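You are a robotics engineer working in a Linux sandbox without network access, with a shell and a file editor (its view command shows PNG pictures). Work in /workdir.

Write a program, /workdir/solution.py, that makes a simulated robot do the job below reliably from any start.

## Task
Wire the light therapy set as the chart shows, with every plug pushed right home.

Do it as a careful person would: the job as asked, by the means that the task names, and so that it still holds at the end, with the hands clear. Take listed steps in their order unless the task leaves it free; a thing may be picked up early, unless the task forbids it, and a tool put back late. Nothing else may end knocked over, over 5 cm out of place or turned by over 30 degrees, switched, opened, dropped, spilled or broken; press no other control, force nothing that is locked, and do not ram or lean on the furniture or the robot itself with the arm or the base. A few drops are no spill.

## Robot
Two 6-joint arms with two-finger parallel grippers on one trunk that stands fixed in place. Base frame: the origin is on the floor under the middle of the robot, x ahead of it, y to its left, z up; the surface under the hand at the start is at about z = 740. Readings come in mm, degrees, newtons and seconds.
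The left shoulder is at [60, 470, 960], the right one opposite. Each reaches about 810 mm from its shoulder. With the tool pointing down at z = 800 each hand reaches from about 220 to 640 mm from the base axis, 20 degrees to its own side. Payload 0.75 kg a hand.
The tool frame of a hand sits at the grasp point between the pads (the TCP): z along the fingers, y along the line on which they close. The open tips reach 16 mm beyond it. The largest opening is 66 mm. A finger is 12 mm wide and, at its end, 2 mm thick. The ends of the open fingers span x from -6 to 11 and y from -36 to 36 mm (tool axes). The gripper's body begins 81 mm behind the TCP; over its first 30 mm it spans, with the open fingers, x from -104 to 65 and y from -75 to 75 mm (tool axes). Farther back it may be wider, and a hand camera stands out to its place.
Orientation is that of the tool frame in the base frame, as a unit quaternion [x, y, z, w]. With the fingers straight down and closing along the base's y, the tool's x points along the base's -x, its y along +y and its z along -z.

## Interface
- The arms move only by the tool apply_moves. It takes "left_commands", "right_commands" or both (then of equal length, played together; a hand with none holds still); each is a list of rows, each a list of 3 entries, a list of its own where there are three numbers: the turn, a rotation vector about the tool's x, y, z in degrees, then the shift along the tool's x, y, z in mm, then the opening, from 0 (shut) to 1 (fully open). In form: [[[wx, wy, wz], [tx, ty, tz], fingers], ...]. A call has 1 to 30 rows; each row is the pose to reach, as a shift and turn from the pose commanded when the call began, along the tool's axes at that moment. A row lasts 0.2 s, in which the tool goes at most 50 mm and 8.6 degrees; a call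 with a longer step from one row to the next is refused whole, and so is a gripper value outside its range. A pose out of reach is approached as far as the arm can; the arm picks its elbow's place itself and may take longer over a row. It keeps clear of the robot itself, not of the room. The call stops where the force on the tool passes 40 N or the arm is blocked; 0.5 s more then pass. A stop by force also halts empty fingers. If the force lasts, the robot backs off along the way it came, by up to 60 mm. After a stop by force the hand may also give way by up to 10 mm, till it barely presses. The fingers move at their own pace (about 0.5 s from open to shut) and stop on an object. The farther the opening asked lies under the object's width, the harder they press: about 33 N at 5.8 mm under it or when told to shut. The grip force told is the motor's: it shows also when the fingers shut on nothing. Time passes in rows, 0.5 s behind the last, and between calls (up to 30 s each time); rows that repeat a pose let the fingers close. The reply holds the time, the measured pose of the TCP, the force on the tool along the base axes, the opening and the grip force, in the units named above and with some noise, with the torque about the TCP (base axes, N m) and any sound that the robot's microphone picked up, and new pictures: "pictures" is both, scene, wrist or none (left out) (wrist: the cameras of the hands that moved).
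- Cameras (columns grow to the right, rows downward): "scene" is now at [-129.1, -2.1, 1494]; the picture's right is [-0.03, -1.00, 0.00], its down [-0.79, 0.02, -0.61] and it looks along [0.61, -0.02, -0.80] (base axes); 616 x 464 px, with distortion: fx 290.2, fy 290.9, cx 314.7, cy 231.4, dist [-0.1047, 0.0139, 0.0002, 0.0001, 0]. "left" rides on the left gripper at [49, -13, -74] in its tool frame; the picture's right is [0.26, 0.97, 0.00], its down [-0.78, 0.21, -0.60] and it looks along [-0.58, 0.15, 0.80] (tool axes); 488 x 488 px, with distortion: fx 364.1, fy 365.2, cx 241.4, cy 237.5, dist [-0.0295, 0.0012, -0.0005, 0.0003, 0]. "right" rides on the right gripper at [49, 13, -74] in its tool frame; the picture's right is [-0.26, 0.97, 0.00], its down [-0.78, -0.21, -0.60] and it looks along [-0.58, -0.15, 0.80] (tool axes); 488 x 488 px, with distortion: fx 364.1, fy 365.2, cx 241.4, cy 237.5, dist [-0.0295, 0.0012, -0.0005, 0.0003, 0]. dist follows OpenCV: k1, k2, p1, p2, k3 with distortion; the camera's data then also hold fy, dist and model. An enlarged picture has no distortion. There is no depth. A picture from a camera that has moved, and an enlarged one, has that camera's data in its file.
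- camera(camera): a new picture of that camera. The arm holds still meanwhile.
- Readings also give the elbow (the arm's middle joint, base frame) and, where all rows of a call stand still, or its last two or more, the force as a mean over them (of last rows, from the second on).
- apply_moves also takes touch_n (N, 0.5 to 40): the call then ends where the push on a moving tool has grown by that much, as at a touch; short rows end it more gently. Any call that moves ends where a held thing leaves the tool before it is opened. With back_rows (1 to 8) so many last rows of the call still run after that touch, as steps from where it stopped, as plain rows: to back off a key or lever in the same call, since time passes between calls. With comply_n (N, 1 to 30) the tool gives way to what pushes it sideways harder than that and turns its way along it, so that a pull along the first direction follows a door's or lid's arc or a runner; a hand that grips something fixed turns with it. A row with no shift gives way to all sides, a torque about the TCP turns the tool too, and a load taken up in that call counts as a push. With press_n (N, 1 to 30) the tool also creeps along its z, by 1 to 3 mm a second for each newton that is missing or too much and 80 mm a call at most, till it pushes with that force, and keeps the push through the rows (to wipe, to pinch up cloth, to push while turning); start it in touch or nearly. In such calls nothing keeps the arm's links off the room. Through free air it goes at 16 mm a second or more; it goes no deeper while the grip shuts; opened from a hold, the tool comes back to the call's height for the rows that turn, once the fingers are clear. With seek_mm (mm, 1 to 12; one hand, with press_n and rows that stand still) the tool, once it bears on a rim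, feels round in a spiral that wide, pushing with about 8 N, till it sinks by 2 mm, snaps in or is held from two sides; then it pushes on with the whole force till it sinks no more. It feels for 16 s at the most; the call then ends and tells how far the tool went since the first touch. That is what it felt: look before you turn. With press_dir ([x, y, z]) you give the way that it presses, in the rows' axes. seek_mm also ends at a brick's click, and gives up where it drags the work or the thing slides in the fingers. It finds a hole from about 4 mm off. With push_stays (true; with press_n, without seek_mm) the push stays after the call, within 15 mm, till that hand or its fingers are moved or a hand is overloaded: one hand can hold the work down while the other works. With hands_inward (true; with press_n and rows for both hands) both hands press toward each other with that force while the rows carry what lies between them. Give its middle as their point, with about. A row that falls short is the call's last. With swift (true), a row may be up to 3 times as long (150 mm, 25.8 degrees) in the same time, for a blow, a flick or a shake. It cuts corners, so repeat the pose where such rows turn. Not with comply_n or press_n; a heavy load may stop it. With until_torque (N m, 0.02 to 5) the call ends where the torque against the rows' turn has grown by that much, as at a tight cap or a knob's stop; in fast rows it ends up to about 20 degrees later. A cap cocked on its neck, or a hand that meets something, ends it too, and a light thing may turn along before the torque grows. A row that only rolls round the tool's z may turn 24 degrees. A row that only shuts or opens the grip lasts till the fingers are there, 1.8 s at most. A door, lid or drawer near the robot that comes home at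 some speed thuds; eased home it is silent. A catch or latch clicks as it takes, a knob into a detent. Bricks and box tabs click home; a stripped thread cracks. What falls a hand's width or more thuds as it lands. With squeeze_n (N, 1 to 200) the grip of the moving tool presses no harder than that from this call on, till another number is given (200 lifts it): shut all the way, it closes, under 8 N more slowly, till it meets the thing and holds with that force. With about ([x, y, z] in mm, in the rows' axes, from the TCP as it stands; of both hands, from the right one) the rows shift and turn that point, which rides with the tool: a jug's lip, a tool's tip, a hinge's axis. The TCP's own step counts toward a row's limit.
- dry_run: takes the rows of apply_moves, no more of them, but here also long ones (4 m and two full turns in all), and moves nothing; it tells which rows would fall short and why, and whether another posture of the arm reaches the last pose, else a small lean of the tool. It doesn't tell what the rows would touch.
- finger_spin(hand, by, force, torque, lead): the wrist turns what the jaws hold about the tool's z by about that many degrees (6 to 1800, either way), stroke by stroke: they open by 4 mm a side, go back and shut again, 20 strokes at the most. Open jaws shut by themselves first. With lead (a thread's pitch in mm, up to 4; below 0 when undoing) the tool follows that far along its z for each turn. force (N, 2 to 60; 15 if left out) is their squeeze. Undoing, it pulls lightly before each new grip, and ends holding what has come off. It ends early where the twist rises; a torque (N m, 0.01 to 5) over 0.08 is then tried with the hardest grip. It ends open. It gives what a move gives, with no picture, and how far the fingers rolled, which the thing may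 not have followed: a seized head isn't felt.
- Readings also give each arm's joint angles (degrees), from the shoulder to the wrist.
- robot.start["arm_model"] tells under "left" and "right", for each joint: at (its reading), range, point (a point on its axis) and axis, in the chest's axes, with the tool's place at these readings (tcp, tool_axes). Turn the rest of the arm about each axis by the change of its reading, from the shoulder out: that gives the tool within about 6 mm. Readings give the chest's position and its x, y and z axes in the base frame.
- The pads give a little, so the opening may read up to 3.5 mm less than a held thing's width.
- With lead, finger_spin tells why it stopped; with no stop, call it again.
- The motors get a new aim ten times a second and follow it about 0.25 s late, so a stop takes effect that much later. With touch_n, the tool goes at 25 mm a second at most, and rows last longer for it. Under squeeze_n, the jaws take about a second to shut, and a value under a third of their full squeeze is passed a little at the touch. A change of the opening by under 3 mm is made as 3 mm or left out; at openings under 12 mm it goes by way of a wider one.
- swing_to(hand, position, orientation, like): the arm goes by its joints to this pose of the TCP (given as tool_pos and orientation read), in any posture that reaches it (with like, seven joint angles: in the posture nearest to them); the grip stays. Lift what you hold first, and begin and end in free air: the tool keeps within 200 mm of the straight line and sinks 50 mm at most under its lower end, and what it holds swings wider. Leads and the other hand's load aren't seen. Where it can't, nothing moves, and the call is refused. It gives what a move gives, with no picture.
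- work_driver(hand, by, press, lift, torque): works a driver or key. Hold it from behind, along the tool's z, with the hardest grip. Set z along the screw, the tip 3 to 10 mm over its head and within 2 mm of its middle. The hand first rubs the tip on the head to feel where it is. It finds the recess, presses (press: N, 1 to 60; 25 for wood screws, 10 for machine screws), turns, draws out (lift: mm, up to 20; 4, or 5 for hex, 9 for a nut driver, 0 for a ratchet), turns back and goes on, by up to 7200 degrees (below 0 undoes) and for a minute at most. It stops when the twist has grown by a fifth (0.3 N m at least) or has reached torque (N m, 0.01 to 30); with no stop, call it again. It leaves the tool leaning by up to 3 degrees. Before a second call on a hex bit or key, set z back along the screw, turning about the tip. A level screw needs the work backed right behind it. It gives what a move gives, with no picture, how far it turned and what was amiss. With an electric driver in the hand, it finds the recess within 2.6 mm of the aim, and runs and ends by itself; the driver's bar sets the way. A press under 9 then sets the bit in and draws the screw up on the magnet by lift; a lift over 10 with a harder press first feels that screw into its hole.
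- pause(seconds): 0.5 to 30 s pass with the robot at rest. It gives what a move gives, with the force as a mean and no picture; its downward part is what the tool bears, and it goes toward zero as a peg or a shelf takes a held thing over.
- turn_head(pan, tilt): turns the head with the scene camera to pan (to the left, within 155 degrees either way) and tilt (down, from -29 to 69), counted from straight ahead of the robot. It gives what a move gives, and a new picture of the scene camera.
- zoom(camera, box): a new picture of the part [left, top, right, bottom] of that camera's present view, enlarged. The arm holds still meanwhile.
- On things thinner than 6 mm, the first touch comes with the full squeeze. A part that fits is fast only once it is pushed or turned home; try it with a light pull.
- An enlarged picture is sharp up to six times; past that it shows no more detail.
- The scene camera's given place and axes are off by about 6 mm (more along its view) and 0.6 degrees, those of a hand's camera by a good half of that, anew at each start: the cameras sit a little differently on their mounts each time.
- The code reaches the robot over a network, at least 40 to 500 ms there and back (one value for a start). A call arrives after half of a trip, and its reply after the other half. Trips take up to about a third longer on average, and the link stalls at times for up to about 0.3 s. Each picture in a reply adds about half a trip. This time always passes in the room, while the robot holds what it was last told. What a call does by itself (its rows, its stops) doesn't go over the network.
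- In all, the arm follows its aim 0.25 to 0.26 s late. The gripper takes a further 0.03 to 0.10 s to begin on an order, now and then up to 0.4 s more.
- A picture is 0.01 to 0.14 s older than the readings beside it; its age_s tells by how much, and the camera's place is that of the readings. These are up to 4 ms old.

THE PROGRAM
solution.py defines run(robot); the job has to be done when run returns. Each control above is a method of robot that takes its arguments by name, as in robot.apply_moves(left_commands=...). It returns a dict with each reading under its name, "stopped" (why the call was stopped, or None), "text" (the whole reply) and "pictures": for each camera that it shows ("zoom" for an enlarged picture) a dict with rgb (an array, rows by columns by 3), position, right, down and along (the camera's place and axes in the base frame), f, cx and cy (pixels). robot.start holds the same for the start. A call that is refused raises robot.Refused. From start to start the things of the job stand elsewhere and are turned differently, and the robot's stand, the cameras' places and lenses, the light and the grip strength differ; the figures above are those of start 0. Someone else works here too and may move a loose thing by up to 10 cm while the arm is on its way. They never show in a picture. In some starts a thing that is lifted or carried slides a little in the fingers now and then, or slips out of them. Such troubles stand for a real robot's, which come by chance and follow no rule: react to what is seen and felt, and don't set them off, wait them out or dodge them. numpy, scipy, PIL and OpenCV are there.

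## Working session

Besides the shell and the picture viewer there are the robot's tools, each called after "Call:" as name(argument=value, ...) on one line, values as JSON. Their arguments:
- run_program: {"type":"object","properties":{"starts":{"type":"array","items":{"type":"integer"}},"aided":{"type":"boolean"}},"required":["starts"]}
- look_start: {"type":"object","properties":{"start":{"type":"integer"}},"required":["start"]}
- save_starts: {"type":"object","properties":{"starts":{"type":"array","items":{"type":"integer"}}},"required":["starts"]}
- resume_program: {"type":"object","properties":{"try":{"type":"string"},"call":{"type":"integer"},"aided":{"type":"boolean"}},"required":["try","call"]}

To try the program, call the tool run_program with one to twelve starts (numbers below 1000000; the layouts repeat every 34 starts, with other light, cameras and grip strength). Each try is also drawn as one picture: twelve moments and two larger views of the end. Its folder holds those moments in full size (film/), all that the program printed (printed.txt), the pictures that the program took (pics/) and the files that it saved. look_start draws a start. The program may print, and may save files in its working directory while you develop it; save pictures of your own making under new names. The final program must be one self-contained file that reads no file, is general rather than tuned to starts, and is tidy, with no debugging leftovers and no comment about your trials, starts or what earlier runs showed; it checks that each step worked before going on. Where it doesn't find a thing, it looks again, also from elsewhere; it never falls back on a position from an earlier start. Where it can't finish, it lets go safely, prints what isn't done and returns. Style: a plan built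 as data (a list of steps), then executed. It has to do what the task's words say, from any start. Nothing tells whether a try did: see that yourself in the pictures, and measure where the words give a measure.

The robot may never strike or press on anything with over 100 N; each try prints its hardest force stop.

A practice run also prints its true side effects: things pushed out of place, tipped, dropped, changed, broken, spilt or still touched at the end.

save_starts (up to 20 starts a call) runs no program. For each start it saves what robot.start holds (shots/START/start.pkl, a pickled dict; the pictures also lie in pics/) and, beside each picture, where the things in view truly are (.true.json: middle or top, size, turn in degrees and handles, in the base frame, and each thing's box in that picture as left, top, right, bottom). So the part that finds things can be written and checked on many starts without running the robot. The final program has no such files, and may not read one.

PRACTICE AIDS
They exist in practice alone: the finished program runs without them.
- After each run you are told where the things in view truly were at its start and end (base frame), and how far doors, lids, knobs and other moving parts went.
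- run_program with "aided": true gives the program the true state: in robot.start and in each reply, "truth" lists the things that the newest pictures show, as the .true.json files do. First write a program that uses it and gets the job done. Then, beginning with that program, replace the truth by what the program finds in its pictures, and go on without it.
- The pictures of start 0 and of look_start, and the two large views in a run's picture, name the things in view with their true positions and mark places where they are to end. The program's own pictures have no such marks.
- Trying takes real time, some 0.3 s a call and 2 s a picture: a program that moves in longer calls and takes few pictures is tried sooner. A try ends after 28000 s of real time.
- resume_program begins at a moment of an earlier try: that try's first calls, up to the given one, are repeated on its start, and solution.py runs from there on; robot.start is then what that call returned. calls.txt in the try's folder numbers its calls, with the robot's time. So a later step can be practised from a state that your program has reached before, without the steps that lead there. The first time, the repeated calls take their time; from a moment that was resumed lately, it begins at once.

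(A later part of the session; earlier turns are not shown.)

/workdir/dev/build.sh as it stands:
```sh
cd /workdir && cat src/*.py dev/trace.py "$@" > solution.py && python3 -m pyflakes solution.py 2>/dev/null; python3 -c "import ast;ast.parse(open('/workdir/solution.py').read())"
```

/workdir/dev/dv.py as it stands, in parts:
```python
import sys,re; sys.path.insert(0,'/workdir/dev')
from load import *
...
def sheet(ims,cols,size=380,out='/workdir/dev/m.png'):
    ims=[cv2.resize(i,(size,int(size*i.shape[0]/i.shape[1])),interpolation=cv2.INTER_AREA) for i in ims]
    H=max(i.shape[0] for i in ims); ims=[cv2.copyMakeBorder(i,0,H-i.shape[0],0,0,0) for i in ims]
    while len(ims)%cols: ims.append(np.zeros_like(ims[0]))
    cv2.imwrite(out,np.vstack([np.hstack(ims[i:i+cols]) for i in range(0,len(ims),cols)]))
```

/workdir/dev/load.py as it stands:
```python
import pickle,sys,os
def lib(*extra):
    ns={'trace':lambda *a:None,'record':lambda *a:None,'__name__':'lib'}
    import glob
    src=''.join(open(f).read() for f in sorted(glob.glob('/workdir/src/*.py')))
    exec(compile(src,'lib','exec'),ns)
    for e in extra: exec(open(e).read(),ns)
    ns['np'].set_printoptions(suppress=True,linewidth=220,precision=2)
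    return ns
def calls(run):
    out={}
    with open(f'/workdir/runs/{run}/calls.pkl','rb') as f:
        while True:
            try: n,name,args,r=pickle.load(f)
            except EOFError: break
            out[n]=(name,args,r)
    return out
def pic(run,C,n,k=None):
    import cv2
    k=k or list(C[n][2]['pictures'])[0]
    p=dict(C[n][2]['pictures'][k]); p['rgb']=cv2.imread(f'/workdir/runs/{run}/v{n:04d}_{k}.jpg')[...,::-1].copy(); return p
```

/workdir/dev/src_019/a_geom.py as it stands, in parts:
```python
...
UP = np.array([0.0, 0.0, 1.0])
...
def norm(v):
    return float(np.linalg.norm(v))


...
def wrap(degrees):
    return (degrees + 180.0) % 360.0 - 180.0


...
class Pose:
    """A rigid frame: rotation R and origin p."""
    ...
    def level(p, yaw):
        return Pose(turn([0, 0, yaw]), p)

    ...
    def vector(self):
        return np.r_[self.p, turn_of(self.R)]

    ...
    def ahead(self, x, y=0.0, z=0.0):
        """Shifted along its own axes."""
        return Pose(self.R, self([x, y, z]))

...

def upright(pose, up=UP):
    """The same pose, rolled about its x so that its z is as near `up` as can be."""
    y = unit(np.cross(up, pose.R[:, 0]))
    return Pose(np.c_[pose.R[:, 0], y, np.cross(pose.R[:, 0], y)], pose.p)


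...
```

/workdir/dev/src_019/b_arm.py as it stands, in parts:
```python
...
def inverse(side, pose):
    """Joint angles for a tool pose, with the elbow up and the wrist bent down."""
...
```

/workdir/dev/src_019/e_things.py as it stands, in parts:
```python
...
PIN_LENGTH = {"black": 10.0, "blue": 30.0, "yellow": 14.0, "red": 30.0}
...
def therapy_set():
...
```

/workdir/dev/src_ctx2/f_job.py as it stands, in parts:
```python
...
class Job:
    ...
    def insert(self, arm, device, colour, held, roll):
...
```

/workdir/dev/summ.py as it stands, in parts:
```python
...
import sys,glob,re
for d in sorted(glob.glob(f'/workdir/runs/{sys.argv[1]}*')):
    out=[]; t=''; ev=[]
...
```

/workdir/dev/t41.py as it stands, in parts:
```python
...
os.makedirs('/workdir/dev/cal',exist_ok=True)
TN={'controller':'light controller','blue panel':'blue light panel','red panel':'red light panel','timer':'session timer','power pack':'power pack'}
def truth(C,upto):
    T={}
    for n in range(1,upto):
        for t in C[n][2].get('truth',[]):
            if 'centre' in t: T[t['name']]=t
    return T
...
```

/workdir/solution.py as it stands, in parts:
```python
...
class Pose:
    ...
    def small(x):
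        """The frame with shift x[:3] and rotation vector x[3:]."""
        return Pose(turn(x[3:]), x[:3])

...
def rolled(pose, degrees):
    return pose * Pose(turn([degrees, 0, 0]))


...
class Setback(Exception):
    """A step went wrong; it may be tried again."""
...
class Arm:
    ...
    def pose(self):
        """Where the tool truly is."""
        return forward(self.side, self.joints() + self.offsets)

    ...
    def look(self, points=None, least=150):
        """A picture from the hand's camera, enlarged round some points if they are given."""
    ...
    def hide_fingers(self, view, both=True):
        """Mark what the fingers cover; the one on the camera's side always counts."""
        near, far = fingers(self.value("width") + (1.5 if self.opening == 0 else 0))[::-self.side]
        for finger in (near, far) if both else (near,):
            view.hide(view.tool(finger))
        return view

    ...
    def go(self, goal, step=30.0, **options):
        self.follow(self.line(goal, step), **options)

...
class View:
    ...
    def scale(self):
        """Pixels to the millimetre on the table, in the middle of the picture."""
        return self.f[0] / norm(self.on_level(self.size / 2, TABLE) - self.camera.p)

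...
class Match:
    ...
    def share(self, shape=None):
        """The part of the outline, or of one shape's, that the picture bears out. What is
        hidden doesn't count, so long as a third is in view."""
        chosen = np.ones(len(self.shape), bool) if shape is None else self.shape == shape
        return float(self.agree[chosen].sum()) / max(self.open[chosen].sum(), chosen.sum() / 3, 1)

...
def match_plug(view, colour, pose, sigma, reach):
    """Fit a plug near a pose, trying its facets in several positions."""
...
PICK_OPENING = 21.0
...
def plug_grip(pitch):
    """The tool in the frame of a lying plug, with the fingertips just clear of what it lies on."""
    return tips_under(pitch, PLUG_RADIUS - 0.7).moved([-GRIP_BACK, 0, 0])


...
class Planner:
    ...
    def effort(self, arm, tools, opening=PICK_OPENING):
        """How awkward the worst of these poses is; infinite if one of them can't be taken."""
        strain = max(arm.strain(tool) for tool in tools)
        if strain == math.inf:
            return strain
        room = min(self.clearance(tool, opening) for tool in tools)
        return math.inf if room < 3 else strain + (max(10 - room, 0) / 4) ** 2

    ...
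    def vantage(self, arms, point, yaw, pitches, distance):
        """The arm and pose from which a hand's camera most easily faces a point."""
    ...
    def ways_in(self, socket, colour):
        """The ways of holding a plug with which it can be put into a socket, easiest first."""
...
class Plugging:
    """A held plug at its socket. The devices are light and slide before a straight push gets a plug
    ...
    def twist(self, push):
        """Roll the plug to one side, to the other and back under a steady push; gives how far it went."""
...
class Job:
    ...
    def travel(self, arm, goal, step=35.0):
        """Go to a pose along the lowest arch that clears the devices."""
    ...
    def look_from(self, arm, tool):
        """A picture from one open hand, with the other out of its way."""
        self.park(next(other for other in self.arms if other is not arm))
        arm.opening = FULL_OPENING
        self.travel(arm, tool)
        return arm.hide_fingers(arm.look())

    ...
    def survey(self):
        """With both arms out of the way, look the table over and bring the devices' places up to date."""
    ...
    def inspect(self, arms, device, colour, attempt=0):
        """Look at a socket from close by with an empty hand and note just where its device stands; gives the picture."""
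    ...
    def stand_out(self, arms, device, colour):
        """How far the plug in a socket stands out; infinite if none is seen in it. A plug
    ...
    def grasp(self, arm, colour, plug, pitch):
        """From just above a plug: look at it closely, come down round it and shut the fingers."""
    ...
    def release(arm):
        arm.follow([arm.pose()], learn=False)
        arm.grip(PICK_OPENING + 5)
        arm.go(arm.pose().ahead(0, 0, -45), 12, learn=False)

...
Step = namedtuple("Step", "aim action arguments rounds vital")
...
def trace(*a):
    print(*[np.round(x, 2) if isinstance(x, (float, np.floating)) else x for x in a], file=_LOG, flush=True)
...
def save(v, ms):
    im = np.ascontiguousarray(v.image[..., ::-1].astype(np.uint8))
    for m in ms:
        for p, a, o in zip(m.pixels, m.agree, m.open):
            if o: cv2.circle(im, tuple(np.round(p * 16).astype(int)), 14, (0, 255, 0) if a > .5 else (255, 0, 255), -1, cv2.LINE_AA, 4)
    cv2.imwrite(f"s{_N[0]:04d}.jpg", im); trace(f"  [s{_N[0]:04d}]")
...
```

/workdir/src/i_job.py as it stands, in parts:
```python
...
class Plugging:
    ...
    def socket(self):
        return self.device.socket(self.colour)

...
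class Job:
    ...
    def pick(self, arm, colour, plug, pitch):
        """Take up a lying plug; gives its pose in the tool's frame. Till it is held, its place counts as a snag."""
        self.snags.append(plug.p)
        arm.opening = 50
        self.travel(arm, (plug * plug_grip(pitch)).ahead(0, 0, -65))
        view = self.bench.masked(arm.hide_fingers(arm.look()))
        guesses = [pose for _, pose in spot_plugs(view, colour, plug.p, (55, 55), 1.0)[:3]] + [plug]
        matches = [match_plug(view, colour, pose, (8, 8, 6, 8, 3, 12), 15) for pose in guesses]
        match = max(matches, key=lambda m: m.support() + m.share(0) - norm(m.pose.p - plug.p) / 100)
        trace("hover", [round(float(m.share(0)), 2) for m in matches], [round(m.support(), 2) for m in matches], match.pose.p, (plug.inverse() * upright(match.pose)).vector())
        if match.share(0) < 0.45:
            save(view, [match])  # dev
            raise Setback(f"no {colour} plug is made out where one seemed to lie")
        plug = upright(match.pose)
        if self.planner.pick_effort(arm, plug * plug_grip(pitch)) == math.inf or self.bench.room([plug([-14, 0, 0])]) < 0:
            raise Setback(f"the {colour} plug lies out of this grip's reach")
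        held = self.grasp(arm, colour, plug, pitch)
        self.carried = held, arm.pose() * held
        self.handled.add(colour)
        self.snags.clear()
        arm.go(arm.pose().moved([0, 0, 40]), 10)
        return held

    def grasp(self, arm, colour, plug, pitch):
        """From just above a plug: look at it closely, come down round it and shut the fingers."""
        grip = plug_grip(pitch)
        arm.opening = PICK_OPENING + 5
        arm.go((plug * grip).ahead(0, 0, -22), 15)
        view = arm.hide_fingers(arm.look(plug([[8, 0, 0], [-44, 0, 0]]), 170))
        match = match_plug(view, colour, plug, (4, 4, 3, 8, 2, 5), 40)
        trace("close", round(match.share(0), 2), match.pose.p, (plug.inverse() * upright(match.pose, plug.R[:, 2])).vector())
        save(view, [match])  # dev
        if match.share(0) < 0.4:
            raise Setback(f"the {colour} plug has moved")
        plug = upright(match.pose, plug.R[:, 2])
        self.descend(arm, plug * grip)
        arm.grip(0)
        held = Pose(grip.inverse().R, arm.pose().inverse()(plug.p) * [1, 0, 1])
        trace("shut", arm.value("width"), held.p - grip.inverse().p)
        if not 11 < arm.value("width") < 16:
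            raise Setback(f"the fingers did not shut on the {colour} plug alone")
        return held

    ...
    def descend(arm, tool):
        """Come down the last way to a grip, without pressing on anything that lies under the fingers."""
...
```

```bash
cd /workdir
rm -rf dev/src_019; cp -r src dev/src_019; python3 dev/summ.py 019; grep -h "^survey" runs/019*/trace.txt | sed -E 's/survey (.*) [12] .*float64\(([0-9.]+)\).*/\1 \2/' | awk '{v=$NF; $NF=""; if(!($0 in m)||v<m[$0])m[$0]=v} END{for(k in m)print k,m[k]}'; grep -h "^RESULT" runs/019*/trace.txt | sed -E 's/RESULT (.*) (True|False) ([-0-9.inf]+) .*/\1 \2 \3/' | awk '{v=$NF; $NF=""; n[$0]++; if(!($0 in m)||v<m[$0])m[$0]=v; if(!($0 in M)||v>M[$0])M[$0]=v} END{for(k in m)print k,n[k],m[k],M[k]}'
```

```text
019_start0 855.2 454 bla>p bla>c f blu>b blu>c yel>c yel>t f red>r red>c | All eight plugs are home.
019_start10 840.9 462 bla>p bla>c f blu>b blu>c yel>c yel>t f red>r red>c | All eight plugs are home.
019_start11 1012.6 446 bla>p bla>c f blu>b blu>c yel>c yel>t f red>r red>c | All eight plugs are home.
019_start14 775.4 446 bla>p bla>c f blu>b blu>c yel>c yel>t f red>r red>c | All eight plugs are home.
019_start15 784.1 442 bla>p bla>c f blu>b blu>c yel>c yel>t f red>r red>c | All eight plugs are home.
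019_start17 893.1 467 bla>p bla>c f blu>b blu>c yel>c yel>t f red>r [384:width] red>c | All eight plugs are home.
019_start19 817.2 461 bla>p bla>c f blu>b blu>c yel>c yel>t!NOSNAP yel>t f red>r red>c | All eight plugs are home.
019_start2 952.5 481 bla>p bla>c f blu>b blu>c yel>c yel>t f red>r f red>c | All eight plugs are home.
019_start21 827.5 455 bla>p bla>c f blu>b blu>c yel>c yel>t f red>r red>c | All eight plugs are home.
019_start4 922.0 471 bla>p bla>c f blu>b blu>c yel>c f yel>t f red>r [392:moved] red>c | All eight plugs are home.
019_start6 1012.0 454 bla>p bla>c f blu>b blu>c yel>c yel>t f red>r red>c | All eight plugs are home.
019_start7 830.4 436 bla>p bla>c f blu>b blu>c yel>c yel>t f red>r red>c | All eight plugs are home.
timer  0.67
red panel  0.58
power pack  0.54
blue panel  0.54
controller  0.59
controller red True  12 -0.61 1.2
controller yellow True  12 -0.21 1.27
controller blue True  12 -0.43 1.29
timer yellow True  12 -1.86 1.39
blue panel blue True  12 -0.65 0.98
power pack black True  12 -0.16 0.96
timer yellow False  1 1.83 1.83
red panel red True  12 -1.73 1.14
controller black True  12 -0.07 0.88
```

View /workdir/runs/019_start21/film.png

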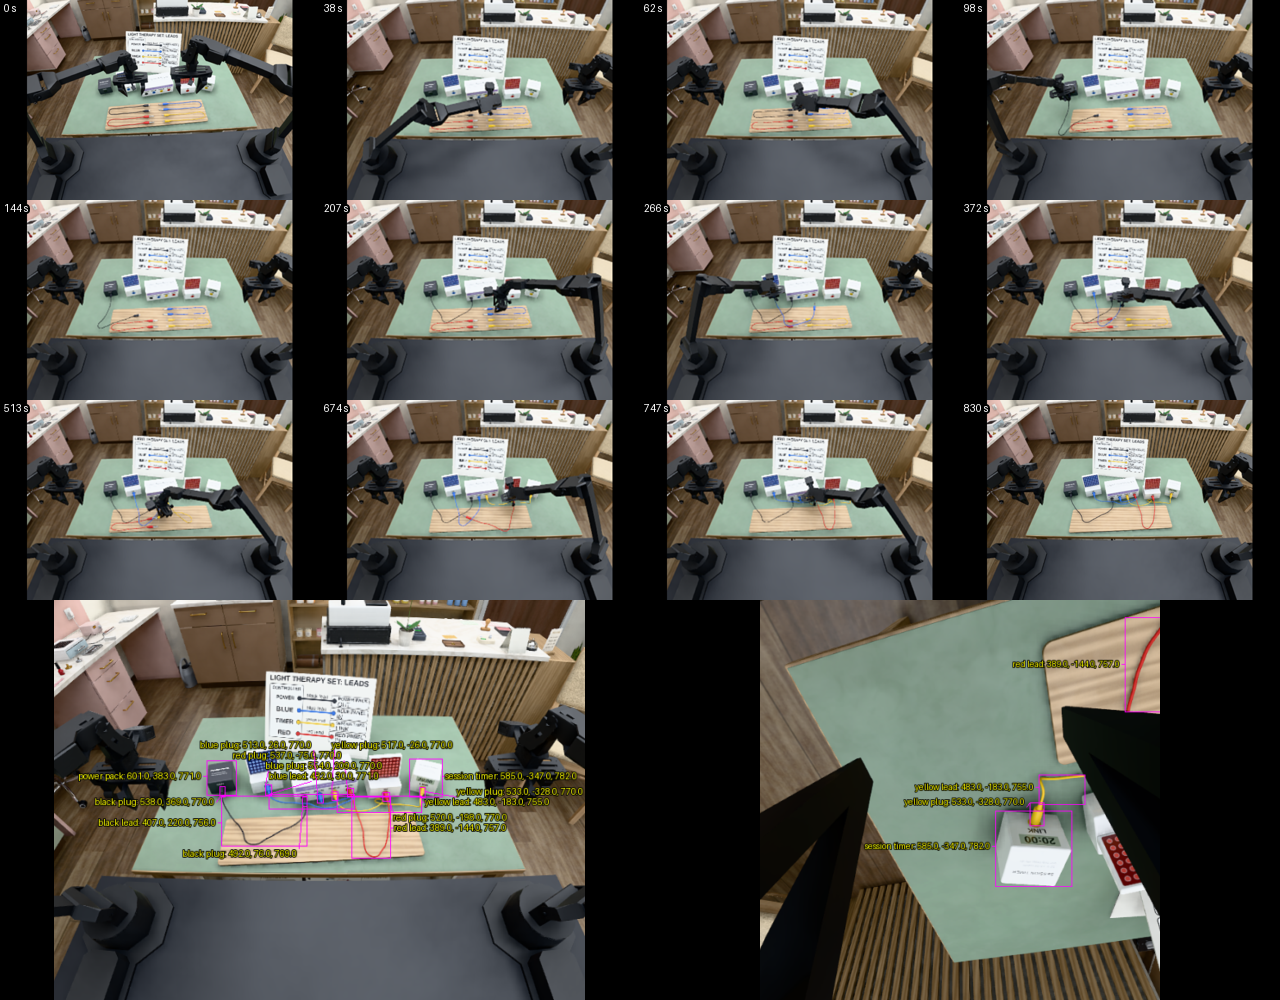

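```bash
cd /workdir && cat > dev/truth.py <<'E'
"""python3 dev/truth.py prefix: true plug gaps and device shifts of aided runs"""
import sys,glob; sys.path.insert(0,'/workdir/dev')
from dv import *
TN={'controller':'light controller','blue panel':'blue light panel','red panel':'red light panel','timer':'session timer','power pack':'power pack'}
for d in sorted(glob.glob(f'/workdir/runs/{sys.argv[1]}*')):
    run=d.split('/')[-1]; C=calls(run); first={}; last={}; plugs=[]
    for n in C:
        for t in C[n][2].get('truth',[]):
            if 'plug' in t['name']: plugs.append((n,t))
            elif 'yaw' in t: first.setdefault(t['name'],t); last[t['name']]=t
    gaps=[]
    for name,dev in therapy_set().items():
        t=last[TN[name]]; dev.pose=Pose.level([*t['centre'][:2],740],t['yaw']+90).ahead(-dev.size[0]/2)
        for c in dev.sockets:
            s=dev.socket(c); mid=(PIN_LENGTH[c]-38)/2
            near=[p for n,p in plugs if p['name']==c+' plug' and norm(np.array(p['centre'])-s.p)<45]
            gaps.append(round(mid-s.inverse()(near[-1]['centre'])[0],1))
    moved={k.split()[-1 if 'light' in k[:5] or 'sess' in k else 0]:(round(norm(np.subtract(last[k]['centre'],first[k]['centre']))),round(wrap(last[k]['yaw']-first[k]['yaw']))) for k in first}
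    print(run,[float(g) for g in gaps],{k:v for k,v in moved.items() if v!=(0,0)})
E
python3 dev/truth.py 019
for p in "17 384" "4 392"; do set -- $p; echo "== $p"; awk -v n=$2 '/^STEP/{on=($(NF-1)==n)} on' runs/019_start$1/trace.txt | grep -v -E "leads|survey|candidate" | cut -c1-170 | head -12; done; awk '/^STEP/{on=($0 ~ /connect \(.timer/)} on' runs/019_start19/trace.txt | grep -v -E "leads|survey|candidate|\[s0" | cut -c1-170 | head -70
```

```text
019_start0 [0.4, -0.5, 0.6, 1.7, 1.5, -0.4, 0.5, 0.0] {'lead': (3, 0), 'red': (1, 0)}
019_start10 [1.0, 1.0, 1.0, 0.0, 1.5, 1.5, 0.6, 1.3] {'red': (1, 0)}
019_start11 [1.1, 2.5, 2.0, 0.5, 0.2, 1.4, 1.9, 0.1] {'controller': (1, 0), 'red': (1, 0)}
019_start14 [1.2, 0.4, -0.3, -0.0, 0.6, 1.7, 1.8, 1.0] {'timer': (0, 1)}
019_start15 [1.2, 1.4, 0.7, -1.0, 1.3, -0.3, 1.6, 2.1] {}
019_start17 [1.8, 0.1, 1.3, 0.6, 1.9, 0.7, 1.5, 0.8] {'blue': (2, 4)}
019_start19 [0.2, 1.6, 1.1, 2.5, 0.0, 0.1, 0.5, 1.2] {'lead': (15, -2), 'controller': (1, 0), 'timer': (0, 1), 'blue': (1, 0)}
019_start2 [0.2, 0.4, 1.7, 1.0, 1.5, 0.5, 1.4, 1.7] {'lead': (1, 0), 'timer': (5, 1)}
019_start21 [1.2, 2.0, 1.8, 1.3, 0.1, -0.2, 0.9, 0.5] {'red': (1, 0), 'controller': (2, 2), 'blue': (1, 0)}
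019_start4 [0.6, 0.5, 0.5, 1.4, 0.2, 0.6, 0.8, 0.5] {}
019_start6 [1.6, 0.6, 1.5, 0.4, 1.7, 0.5, 1.2, 0.4] {'timer': (0, 1)}
019_start7 [0.6, 1.0, 1.6, 1.2, 0.8, 0.5, 0.5, 1.2] {}
== 17 384
STEP connect ('controller', 'red', 'near') 384 730.9
way 2.74 right 35 -8 [318.27 123.83 756.5 ] 80.62 least 2.16
inspect controller 0.89 [ 1.02 -0.63 -0.48 -0.1  -0.   -0.06] [524.98   1.84 739.52]
hover [0.85, 0.72, 0.72, 0.84] [0.72, 0.66, 0.62, 0.72] [321.28 125.74 756.56] [ 2.37 -2.65  0.06 -0.04 -0.97 -5.17]
close 0.81 [317.52 126.27 758.03] [-0.41  3.77  1.49 -0.06  0.94  7.36]
  [s0394]
down -10.17 [3.33 1.05 4.14] [-5.0, -11.8, 5.8]
down -2.55 [2.51 1.27 3.76] [-1.1, -0.7, 5.0]
down -2.17 [2.71 1.27 3.56] [-0.3, -3.7, 6.1]
shut 6.8 [4.17 0.   1.76]
SETBACK the fingers did not shut on the red plug alone
== 4 392
STEP connect ('controller', 'red', 'near') 392 760.5
way 4.7 left 35 -16 [358.14 150.7  756.5 ] -9.66 least 2.61
inspect controller 0.85 [-1.21 -0.73  0.58  0.02 -0.05  0.27] [521.93  53.92 740.58]
hover [0.44, 0.42, 0.78, 0.79] [0.42, 0.34, 0.76, 0.77] [359.09 149.3  756.74] [ 1.18 -1.21  0.24  0.   -0.18  1.48]
close 0.15 [354.   150.41 750.78] [-5.21  0.38 -5.94 -0.01 -0.49 -3.46]
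  [s0402]
SETBACK the red plug has moved
STEP connect ('timer', 'yellow', 'near') 270 469.3
way 1.56 right 15 8 [377.78  -8.57 756.5 ] 108.83 least 1.56
inspect timer 0.88 [-0.08 -0.71  0.34  0.01  0.18 -0.09] [ 556.28 -415.22  740.34]
hover [0.97, 0.22, 0.96, 0.96] [0.92, 0.23, 0.91, 0.92] [375.58  -4.34 755.12] [ 4.72  0.72 -1.38  0.    0.01 -1.07]
close 0.95 [375.71  -5.39 756.59] [-1.05  0.19  1.46  0.    0.33 -0.02]
down -8.26 [1.72 0.61 0.1 ] [-6.9, -8.9, 2.8]
shut 13.4 [ 0.39  0.   -0.16]
sight plug 0.69 0.71 [ 1.23 -0.54  0.   -0.01 -2.41  0.49]
sight socket [0.87, 0.78, 0.67] [ 1.18 -0.3  -0.94]
sight plug 0.7 0.77 [-0.01 -0.06 -0.   -0.   -0.13 -0.14]
sight socket [0.89, 0.57, 0.65] [0.11 0.08 0.18]
#292 at -13 tip [-12.64   0.02  -0.18] tilt [-0.09  0.2 ] F [-7. -3.  2.] [('yellow plu', [519, -401, 770]), ('session ti', [596, -428, 782])]
#293 at -8 tip [-7.66  0.64 -0.54] tilt [0.05 0.08] F [-8. -2.  3.] [('yellow plu', [524, -403, 770]), ('session ti', [596, -428, 782])]
#294 at -4 tip [-3.79 -0.   -0.55] tilt [ 0.17 -0.11] F [-8. -2.  1.] [('yellow plu', [528, -404, 770]), ('session ti', [596, -428, 782])]
#295 poke tip [ 1.66 -0.37  0.67] tilt [-0.13 -0.29] F [-7. -2.  2.] [('yellow plu', [533, -406, 771]), ('session ti', [596, -428, 782])]
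#296 F=2.0 16 -16 tip [ 3.66 -0.13  0.68] tilt [-0.05  0.07] F [ 7.  6. -4.] [('yellow plu', [534, -407, 771]), ('session ti', [596, -428, 782])]
#297 F=3.0 16 -16 tip [ 5.06 -0.16  1.02] tilt [-0.09  0.33] F [ 5.  5. -4.] [('yellow plu', [536, -407, 771]), ('session ti', [596, -428, 782])]
watch 0.59 [-1.24  0.07  0.46 -0.02  0.07 -0.1 ]
#299 F=4.0 16 -16 tip [ 9.41 -0.44  0.66] tilt [0.16 0.22] F [ 5.  5. -5.] [('yellow plu', [538, -408, 771]), ('session ti', [596, -428, 782])]
#300 F=4.0 16 -16 tip [10.39 -0.22  0.52] tilt [-0.19  0.21] F [ 4.  5. -3.] [('yellow plu', [539, -409, 771]), ('session ti', [596, -428, 782])]
#301 F=4.5 16 -16 tip [11.08  0.2   0.13] tilt [ 0.2  -0.03] F [-0.  4. -3.] [('yellow plu', [540, -409, 771]), ('session ti', [596, -428, 782])]
#302 F=5.0 16 -16 tip [11.9   0.31 -0.29] tilt [ 0.17 -0.09] F [ 1.  4. -2.] [('yellow plu', [540, -409, 771]), ('session ti', [596, -428, 782])]
watch 0.24 [ 5.98  2.72  2.6  -0.01  0.04  0.5 ]
#304 F=5.0 16 -16 tip [ 6.37  0.3  -0.14] tilt [0.16 0.22] F [ 1.  5. -3.] [('yellow plu', [541, -409, 771]), ('session ti', [596, -428, 782])]
#305 F=5.0 16 -16 tip [ 6.82 -0.06 -0.17] tilt [0.42 0.22] F [ 0.  5. -2.] [('yellow plu', [541, -409, 771]), ('session ti', [596, -428, 782])]
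#306 F=5.0 16 -16 tip [ 7.59 -0.07 -0.21] tilt [0.29 0.02] F [ 3.  5. -3.] [('yellow plu', [542, -409, 771]), ('session ti', [596, -428, 782])]
#307 F=5.0 16 -16 tip [ 8.29 -0.22 -0.45] tilt [0.07 0.08] F [ 3.  5. -3.] [('yellow plu', [542, -409, 771]), ('session ti', [596, -428, 782])]
inspect timer 0.91 [-5.42  0.28 -0.83  0.04  0.16 -0.01] [ 556.82 -415.53  739.28]
  gap 0.8 1.0 [-1.83 -0.04 -0.3   0.   -0.56 -0.05]
RESULT timer yellow False 1.83 [('yellow plu', [542, -409, 771]), ('session ti', [596, -428, 782])]
STEP connect ('timer', 'yellow', 'near') 312 551.6
inspect timer 0.91 [ 0.27 -0.73 -0.65  0.02  0.3  -0.05] [ 556.78 -415.39  739.35]
  gap 0.8 1.0 [-1.81 -0.   -0.31  0.   -0.46 -0.05]
close 0.79 [ 555.28 -414.84  770.2 ] [ 0.05  0.18  0.83  0.    0.7  -0.22]
down -8.24 [ 0.58 -0.18 -0.04] [-7.2, -2.2, 3.2]
shut 13.7 [ 0.6   0.   -0.27]
watch 0.46 [-0.36 -0.34  0.89 -0.01 -0.02 -0.01]
#327 F=4.0 16 -16 tip [13.58  0.31 -0.55] tilt [0.07 0.03] F [1. 4. 1.] [('yellow plu', [543, -410, 770]), ('session ti', [596, -428, 782])]
  #328 apply_moves None ['heard: snap']
#328 F=4.5 16 -16 tip [14.28  0.36 -0.14] tilt [0.06 0.26] F [-1.  4.  0.] [('yellow plu', [544, -410, 770]), ('session ti', [596, -428, 782])]
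inspect timer 0.88 [ 0.18 -0.04  0.03  0.02  0.09 -0.  ] [ 556.63 -415.28  739.43]
  gap 0.74 1.0 [-0.95  0.06 -0.28  0.   -0.45 -0.09]
RESULT timer yellow True 0.95 [('yellow plu', [544, -410, 770]), ('session ti', [596, -428, 782])]
```

```bash
cd /workdir && grep "^STEP" runs/019_start19/trace.txt | head -8 && cat > dev/exp5.py <<'E'
def edge_on(job, name, colour):
    device = job.bench.devices[name]
    job.inspect(job.arms, device, colour)
    s = device.socket(colour)
    for dist in (170, 200, 230, 260):
        try:
            arm, tool = job.planner.vantage(job.arms, s.p, s.yaw, (-37,), dist); break
        except Setback: pass
    # keep the camera just before the face
    cam = tool * Pose.small(arm.mount) * arm.lens
    tool = tool.moved(-s.R[:, 0] * (s.inverse()(cam.p)[0] + 6))
    job.look_from(arm, tool)
    view = arm.look(s([[6, 0, 0], [-10, 0, 0]]), 82)
    trace("EDGE", name, colour, _N[0], s.inverse()(view.camera.p), view.scale())
def again(job, name, colour):
    edge_on(job, name, colour)
    device = job.bench.devices[name]
    job.survey()
    way = job.planner.ways_in(device.socket(colour), colour)[0]
    gap = job.stand_out([way.arm], device, colour)
    plug = rolled(device.socket(colour), way.roll).ahead(-gap)
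    way.arm.opening = 40
    job.travel(way.arm, (plug * plug_grip(way.pitch)).ahead(0, 0, -55))
    work = Plugging(job.planner, way, device, colour, job.grasp(way.arm, colour, plug, way.pitch))
    for push in (4, 5, 6, 7, 7): work.twist(push)
    job.release(way.arm)
    edge_on(job, name, colour)
    return True
def S(f, *a): return Step("x", f, a, 3, False)
E
N=$(grep "^STEP connect ('blue panel'" runs/019_start19/trace.txt | head -1 | awk '{print $(NF-1)}'); echo $N
python3 dev/resume.py 019_start19 $N '[S(again,"power pack","black"),S(again,"controller","black"),S(Job.connect,"blue panel","blue"),S(again,"blue panel","blue"),S(Job.connect,"controller","blue"),S(again,"controller","blue"),S(Job.connect,"controller","yellow"),S(again,"controller","yellow")]' dev/exp5.py; python3 dev/names.py solution.py | head -1
```

```text
STEP survey () 0 0.0
STEP calibrate () 8 7.3
STEP connect ('power pack', 'black', 'far') 54 84.0
STEP connect ('controller', 'black', 'far') 90 144.9
STEP connect ('blue panel', 'blue', 'near') 126 203.1
STEP connect ('blue panel', 'blue', 'near') 145 233.7
STEP connect ('controller', 'blue', 'near') 188 314.6
STEP connect ('controller', 'yellow', 'near') 233 406.2
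126
undefined set()
```

Call:
resume_program(try="019_start19", call=126, aided=true)

```text
start 19: the program crashed; ended at 213 s after 12 calls; force stops 0; side effects: none; picture: runs/020_start19/film.png
truly, at the start (base frame, mm): red lead middle [322.0, 167.0, 752.0]; red plug middle [299.0, 23.0, 756.0], turned -56.0 degrees; red plug middle [341.0, 23.0, 756.0], turned -6.0 degrees; yellow lead middle [318.0, -221.0, 752.0]; yellow plug middle [298.0, -85.0, 756.0], turned -175.0 degrees; yellow plug middle [340.0, -85.0, 756.0], turned -167.0 degrees; black lead middle [406.0, 166.0, 752.0]; black plug middle [383.0, 32.0, 756.0], turned -31.0 degrees; black plug middle [425.0, 32.0, 756.0], turned -93.0 degrees; blue lead middle [401.0, -222.0, 752.0]; blue plug middle [382.0, -78.0, 756.0], turned -6.0 degrees; blue plug middle [424.0, -78.0, 756.0], turned -173.0 degrees; lead board middle [361.0, -28.0, 744.0], turned -91.0 degrees; blue light panel middle [594.0, 153.0, 813.0], turned -82.0 degrees; light controller middle [590.0, -49.0, 782.0], turned -84.0 degrees; power pack middle [570.0, 281.0, 771.0], turned -95.0 degrees
truly, at the end (base frame, mm): red lead middle [338.0, 160.0, 752.0]; red plug middle [314.0, 17.0, 757.0], turned -61.0 degrees; red plug middle [356.0, 16.0, 757.0], turned -48.0 degrees; yellow lead middle [322.0, -227.0, 752.0]; yellow plug middle [309.0, -90.0, 757.0], turned -124.0 degrees; yellow plug middle [350.0, -92.0, 757.0], turned -99.0 degrees; black lead middle [391.0, 158.0, 758.0]; black plug middle [509.0, 21.0, 770.0], turned -83.0 degrees; black plug middle [505.0, 286.0, 770.0], turned 83.0 degrees; blue lead middle [406.0, -231.0, 752.0]; blue plug middle [393.0, -86.0, 756.0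], turned -12.0 degrees; blue plug middle [435.0, -88.0, 756.0], turned -166.0 degrees; power pack middle [570.0, 281.0, 771.0], turned -95.0 degrees; session timer middle [596.0, -428.0, 782.0], turned -109.0 degrees; red light panel middle [580.0, -255.0, 813.0], turned -122.0 degrees
Traceback (most recent call last):
  File "solution.py", line 1461, in run
    _run(robot)
    ~~~~^^^^^^^
  File "solution.py", line 1420, in run
    done[step.aim] = carry_out(job, step)
                     ~~~~~~~~~^^^^^^^^^^^
  File "solution.py", line 1407, in carry_out
    if step.action(job, *step.arguments):
       ~~~~~~~~~~~^^^^^^^^^^^^^^^^^^^^^^
  File "solution.py", line 1487, in again
    way = job.planner.ways_in(device.socket(colour), colour)[0]
          ~~~~~~~~~~~~~~~~~~~~~~~~~~~~~~~~~~~~~~~~~~~~~~~~~~^^^
IndexError: list index out of range
```

```bash
cd /workdir && sed -i 's/    job.survey()\n    way/XX/; s/^    way = job.planner.ways_in/    device.home.discard(colour)\n    way = job.planner.ways_in/; s/^    job.release(way.arm)/    job.release(way.arm); device.home.add(colour)/' dev/exp5.py && python3 dev/resume.py 019_start19 126 '[S(again,"power pack","black"),S(again,"controller","black"),S(Job.connect,"blue panel","blue"),S(again,"blue panel","blue"),S(Job.connect,"controller","blue"),S(again,"controller","blue"),S(Job.connect,"controller","yellow"),S(again,"controller","yellow")]' dev/exp5.py; python3 - <<'E'
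import sys; sys.path.insert(0,'/workdir/dev')
from load import *
import glob
for d in sorted(glob.glob('/workdir/runs/01[89]*')):
    run=d.split('/')[-1]; C=calls(run); last=None; out=[]
    for n in C:
        for t in C[n][2].get('truth',[]):
            if t['name']=='lead board':
                if last and max(abs(a-b) for a,b in zip(t['centre'],last[1]))>2: out.append((last[0],n,[int(a-b) for a,b in zip(t['centre'],last[1])][:2]))
                last=(n,t['centre'])
    print(run,out)
E
awk '/^STEP/{on=($(NF-1)==54||$(NF-1)==90)} on' runs/019_start19/trace.txt | grep -E "^(STEP|way|close|down|shut)" | cut -c1-170
```

```text
018_start13 []
018_start16 []
018_start18 []
018_start20 [(1083, 1084, [-5, 1])]
018_start23 []
018_start25 []
018_start28 []
018_start3 [(112, 113, [5, -2]), (113, 114, [3, -1])]
018_start33 [(108, 109, [6, -3])]
018_start5 []
018_start8 [(107, 108, [9, -8])]
018_start9 [(118, 119, [9, -4])]
019_start0 [(109, 110, [3, -1])]
019_start10 []
019_start11 []
019_start14 [(122, 123, [5, -1]), (126, 127, [3, -1])]
019_start15 []
019_start17 []
019_start19 [(105, 106, [12, -8])]
019_start2 []
019_start21 []
019_start4 []
019_start6 []
019_start7 []
STEP connect ('power pack', 'black', 'far') 54 84.0
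way 1.14 left 20 16 [426.75  17.17 756.5 ] -90.81 least 1.14
close 0.95 [425.83  16.89 757.07] [-0.78 -0.14  1.32  0.    0.43 -0.03]
down -9.66 [ 0.82 -0.65  0.64] [-8.6, 7.6, 2.6]
shut 13.4 [ 1.24 -0.    0.36]
STEP connect ('controller', 'black', 'far') 90 144.9
way 2.7 left 15 -24 [389.38 152.18 756.5 ] -67.23 least 2.41
close 0.95 [389.43 152.25 757.15] [-0.26  0.04  1.3  -0.   -0.01 -0.02]
down -9.08 [-0.36  0.01  0.1 ] [-5.7, 3.5, 3.5]
shut 13.4 [ 0.35  0.   -0.12]
```

Call:
resume_program(try="019_start19", call=126, aided=true)

```text
start 19: the program crashed; ended at 254 s after 47 calls; force stops 0; side effects: none; picture: runs/021_start19/film.png
truly, at the start (base frame, mm): red lead middle [322.0, 167.0, 752.0]; red plug middle [299.0, 23.0, 756.0], turned -56.0 degrees; red plug middle [341.0, 23.0, 756.0], turned -6.0 degrees; yellow lead middle [318.0, -221.0, 752.0]; yellow plug middle [298.0, -85.0, 756.0], turned -175.0 degrees; yellow plug middle [340.0, -85.0, 756.0], turned -167.0 degrees; black lead middle [406.0, 166.0, 752.0]; black plug middle [383.0, 32.0, 756.0], turned -31.0 degrees; black plug middle [425.0, 32.0, 756.0], turned -93.0 degrees; blue lead middle [401.0, -222.0, 752.0]; blue plug middle [382.0, -78.0, 756.0], turned -6.0 degrees; blue plug middle [424.0, -78.0, 756.0], turned -173.0 degrees; lead board middle [361.0, -28.0, 744.0], turned -91.0 degrees; blue light panel middle [594.0, 153.0, 813.0], turned -82.0 degrees; light controller middle [590.0, -49.0, 782.0], turned -84.0 degrees; power pack middle [570.0, 281.0, 771.0], turned -95.0 degrees
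truly, at the end (base frame, mm): red lead middle [338.0, 160.0, 752.0]; red plug middle [314.0, 17.0, 757.0], turned -61.0 degrees; red plug middle [356.0, 16.0, 757.0], turned -48.0 degrees; yellow lead middle [322.0, -227.0, 752.0]; yellow plug middle [309.0, -90.0, 757.0], turned -124.0 degrees; yellow plug middle [350.0, -92.0, 757.0], turned -99.0 degrees; black lead middle [391.0, 158.0, 758.0]; black plug middle [509.0, 21.0, 770.0], turned -83.0 degrees; black plug middle [505.0, 286.0, 770.0], turned 83.0 degrees; blue lead middle [406.0, -231.0, 752.0]; blue plug middle [393.0, -86.0, 756.0], turned -12.0 degrees; blue plug middle [435.0, -88.0, 756.0], turned -166.0 degrees; lead board middle [374.0, -36.0, 744.0], turned -93.0 degrees; light controller middle [590.0, -49.0, 782.0], turned -84.0 degrees; blue light panel middle [594.0, 153.0, 813.0], turned -82.0 degrees; power pack middle [570.0, 281.0, 771.0], turned -95.0 degrees
Traceback (most recent call last):
  File "solution.py", line 1461, in run
    _run(robot)
    ~~~~^^^^^^^
  File "solution.py", line 1420, in run
    done[step.aim] = carry_out(job, step)
                     ~~~~~~~~~^^^^^^^^^^^
  File "solution.py", line 1407, in carry_out
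    if step.action(job, *step.arguments):
       ~~~~~~~~~~~^^^^^^^^^^^^^^^^^^^^^^
  File "solution.py", line 1484, in again
    edge_on(job, name, colour)
    ~~~~~~~^^^^^^^^^^^^^^^^^^^
  File "solution.py", line 1478, in edge_on
    cam = tool * Pose.small(arm.mount) * arm.lens
          ^^^^
UnboundLocalError: cannot access local variable 'tool' where it is not associated with a value
```

```bash
cd /workdir && grep -v -E "leads|survey" runs/021_start19/trace.txt | cut -c1-170; python3 - <<'E'
import re,subprocess
fs=[f"/workdir/runs/021_start19/v{int(l.split()[-6 if False else 4 if 'power' in l else 3]):04d}_zoom.jpg" for l in open('/workdir/runs/021_start19/trace.txt') if l.startswith('EDGE')]
print(fs)
import cv2,numpy as np
ims=[cv2.imread(f) for f in fs]
cv2.imwrite('/workdir/dev/m.png',np.hstack([(255*(i/255.)**.55).astype(np.uint8) for i in ims]))
E
```

```text
STEP again ('power pack', 'black') 0 203.2
inspect power pack 0.68 [-0.67  0.78 -0.79 -0.06  0.05  0.11] [522.11 285.55 739.21]
EDGE power pack black 5 [ -6.49 -11.26 168.62] 10.9
inspect power pack 0.73 [-0.93  1.   -0.78 -0.07  0.03  0.05] [521.91 285.78 739.22]
  gap 0.45 1.0 [-1.09 -0.16 -0.05 -0.   -0.23  0.69]
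  [s0012]
close 0.28 [522.38 285.77 768.41] [ 1.54 -0.23 -0.78  0.01 -1.53  0.56]
  [s0015]
SETBACK the black plug has moved
STEP again ('power pack', 'black') 15 219.8
inspect power pack 0.67 [ 0.02 -0.57  0.07  0.12  0.02  0.08] [521.89 285.21 739.29]
EDGE power pack black 20 [ -5.8  -11.02 169.48] 10.84
inspect power pack 0.65 [-0.74  0.42 -0.94  0.07  0.1   0.11] [522.05 285.18 739.06]
  gap 0.48 1.0 [-0.92 -0.22 -0.1   0.   -0.28  0.32]
  [s0026]
close 0.28 [521.89 285.44 769.01] [ 0.69  0.26 -0.12  0.   -1.48  0.3 ]
  [s0029]
SETBACK the black plug has moved
STEP again ('power pack', 'black') 29 235.6
inspect power pack 0.76 [ 0.13  0.93 -0.25 -0.29 -0.09 -0.2 ] [522.25 286.1  738.81]
EDGE power pack black 34 [ -6.96 -12.06 167.71] 10.96
inspect power pack 0.76 [-0.63  1.49 -0.94 -0.24 -0.04 -0.15] [522.31 286.19 739.06]
  gap 0.52 1.0 [-0.82 -0.47 -0.2   0.   -0.57  0.62]
  [s0040]
close 0.29 [522.72 285.86 768.18] [ 1.28 -0.64 -0.73  0.01 -1.5   0.73]
  [s0043]
SETBACK the black plug has moved
STEP again ('controller', 'black') 43 251.7
inspect controller 0.82 [-0.11  1.1   0.24 -0.14  0.05  0.04] [532.17 -54.75 740.24]
['/workdir/runs/021_start19/v0005_zoom.jpg', '/workdir/runs/021_start19/v0020_zoom.jpg', '/workdir/runs/021_start19/v0034_zoom.jpg']
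```

View /workdir/dev/m.png

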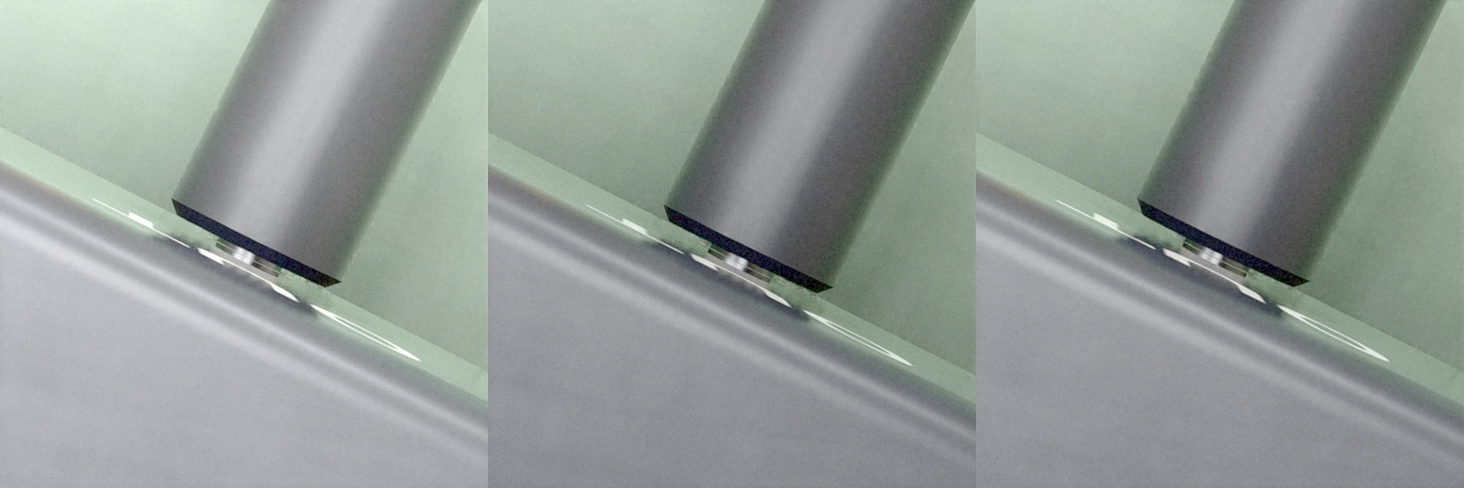

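```bash
cd /workdir && python3 - <<'E'
def sub(f,a,b):
    s=open(f).read(); assert s.count(a)==1,(f,a,s.count(a)); open(f,'w').write(s.replace(a,b))
def between(f,a,b,new):
    s=open(f).read(); i=s.index(a); j=s.index(b,i) if b else len(s); open(f,'w').write(s[:i]+new+s[j:])
J='src/i_job.py'
sub(J,'''        held = self.grasp(arm, colour, plug, pitch)
        self.carried = held''','''        arm.opening = PICK_OPENING + 5
        arm.go((plug * plug_grip(pitch)).ahead(0, 0, -22), 15)
        view = arm.hide_fingers(arm.look(plug([[8, 0, 0], [-44, 0, 0]]), 170))
        match = match_plug(view, colour, plug, (4, 4, 3, 8, 2, 5), 40)
        trace("close", round(match.share(0), 2), match.pose.p, (plug.inverse() * upright(match.pose)).vector())
        save(view, [match])  # dev
        if match.share(0) < 0.4:
            raise Setback(f"the {colour} plug has moved")
        held = self.grasp(arm, colour, upright(match.pose), pitch)
        self.carried = held''')
between(J,'        """From just above a plug: look','        self.descend(arm, plug * grip)','''        """From just above a plug, come down round it and shut the fingers; gives its pose in the tool's frame."""
        grip = plug_grip(pitch)
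''')
sub(J,'''            way.arm.opening = 40
            self.travel(way.arm, (plug * plug_grip(way.pitch)).ahead(0, 0, -55))
''','''            way.arm.opening = PICK_OPENING + 5
            self.travel(way.arm, (plug * plug_grip(way.pitch)).ahead(0, 0, -45))
''')
sub('src/a_geom.py','''def upright(pose, up=UP):''','''def upright(pose, up=UP):''')
s=open('dev/exp5.py').read()
s=s.replace('''    for dist in (170, 200, 230, 260):
        try:
            arm, tool = job.planner.vantage(job.arms, s.p, s.yaw, (-37,), dist); break
        except Setback: pass
''','''    for pitch, dist in [(p, d) for p in (-37, -30, -22, -15) for d in (170, 200, 230)]:
        try:
            arm, tool = job.planner.vantage(job.arms, s.p, s.yaw, (pitch,), dist); break
        except Setback: pass
    else: return
''').replace('''    tool = tool.moved(-s.R[:, 0] * (s.inverse()(cam.p)[0] + 6))
''','''    for x in range(6, 90, 6):
        t = tool.moved(-s.R[:, 0] * (s.inverse()(cam.p)[0] + x))
        if job.planner.effort(arm, [t], 66) < math.inf: tool = t; break
''').replace('way.arm.opening = 40','way.arm.opening = 26').replace('-55','-45').replace('''    job.survey()
''','').replace('(4, 5, 6, 7, 7)','(4, 5, 6, 7, 7, 7)')
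open('dev/exp5.py','w').write(s)
E
python3 dev/resume.py 019_start19 126 '[S(again,"power pack","black"),S(again,"controller","black"),S(Job.connect,"blue panel","blue"),S(again,"blue panel","blue"),S(Job.connect,"controller","blue"),S(again,"controller","blue"),S(Job.connect,"controller","yellow"),S(again,"controller","yellow")]' dev/exp5.py; python3 dev/names.py solution.py | head -1
python3 - <<'E'
import sys; sys.path.insert(0,'/workdir/dev')
from dv import *
ims=[]
for run,a,b in (('019_start19',90,126),('018_start8',92,128)):
    C=calls(run)
    z=[n for n in C if C[n][0]=='zoom' and C[n][1]['camera']=='scene']
    for n in (next(k for k in z if k>a),next(k for k in z if k>b)): ims.append(cv2.imread(f'/workdir/runs/{run}/v{n:04d}_zoom.jpg'))
sheet(ims,4,480)
C=calls('019_start19')
for n in range(100,109): print(n,C[n][0],C[n][2].get('left_tool_pos'),C[n][2].get('left_wrist_force'),[t['centre'] for t in C[n][2]['truth'] if t['name'] in('lead board',)],[t['corners'] for t in C[n][2]['truth'] if t['name'] in('black lead',)])
E
```

```text
undefined set()
100 zoom None None [[361.0, -28.0, 744.0]] [[[275.0, 367.0, 742.0], [373.0, 186.0, 756.0], [483.0, 288.0, 770.0], [300.0, 391.0, 743.0]]]
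101 apply_moves [379.2, 176.3, 781.5] [-4.5, 4.9, 3.0] [[361.0, -28.0, 744.0]] [[[275.0, 367.0, 742.0], [373.0, 186.0, 756.0], [483.0, 288.0, 770.0], [300.0, 391.0, 743.0]]]
102 apply_moves [379.2, 174.7, 777.1] [-3.6, 3.0, 2.2] [[361.0, -28.0, 744.0]] [[[275.0, 367.0, 742.0], [373.0, 186.0, 756.0], [483.0, 288.0, 770.0], [300.0, 391.0, 743.0]]]
103 apply_moves [380.5, 171.7, 768.8] [-5.7, 3.5, 3.5] [[361.0, -28.0, 744.0]] [[[275.0, 367.0, 742.0], [373.0, 186.0, 756.0], [483.0, 288.0, 770.0], [300.0, 391.0, 743.0]]]
104 apply_moves [380.3, 171.1, 768.6] [-6.2, 4.6, 4.7] [[362.0, -28.0, 744.0]] [[[276.0, 367.0, 742.0], [372.0, 185.0, 756.0], [483.0, 288.0, 770.0], [300.0, 391.0, 743.0]]]
105 apply_moves [380.8, 171.1, 807.9] [1.8, -2.4, -3.8] [[362.0, -28.0, 744.0]] [[[278.0, 365.0, 742.0], [373.0, 185.0, 796.0], [483.0, 288.0, 770.0], [303.0, 388.0, 744.0]]]
106 apply_moves [439.4, 20.8, 817.1] [-5.5, 7.1, 2.3] [[374.0, -36.0, 744.0]] [[[353.0, 59.0, 779.0], [421.0, 13.0, 805.0], [483.0, 288.0, 770.0], [308.0, 211.0, 755.0]]]
107 apply_moves [452.0, 19.8, 788.8] [-6.5, 7.8, 3.4] [[374.0, -36.0, 744.0]] [[[362.0, 58.0, 761.0], [434.0, 12.0, 777.0], [483.0, 288.0, 770.0], [309.0, 209.0, 755.0]]]
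108 zoom None None [[374.0, -36.0, 744.0]] [[[362.0, 58.0, 761.0], [434.0, 12.0, 777.0], [483.0, 288.0, 770.0], [309.0, 209.0, 755.0]]]
```

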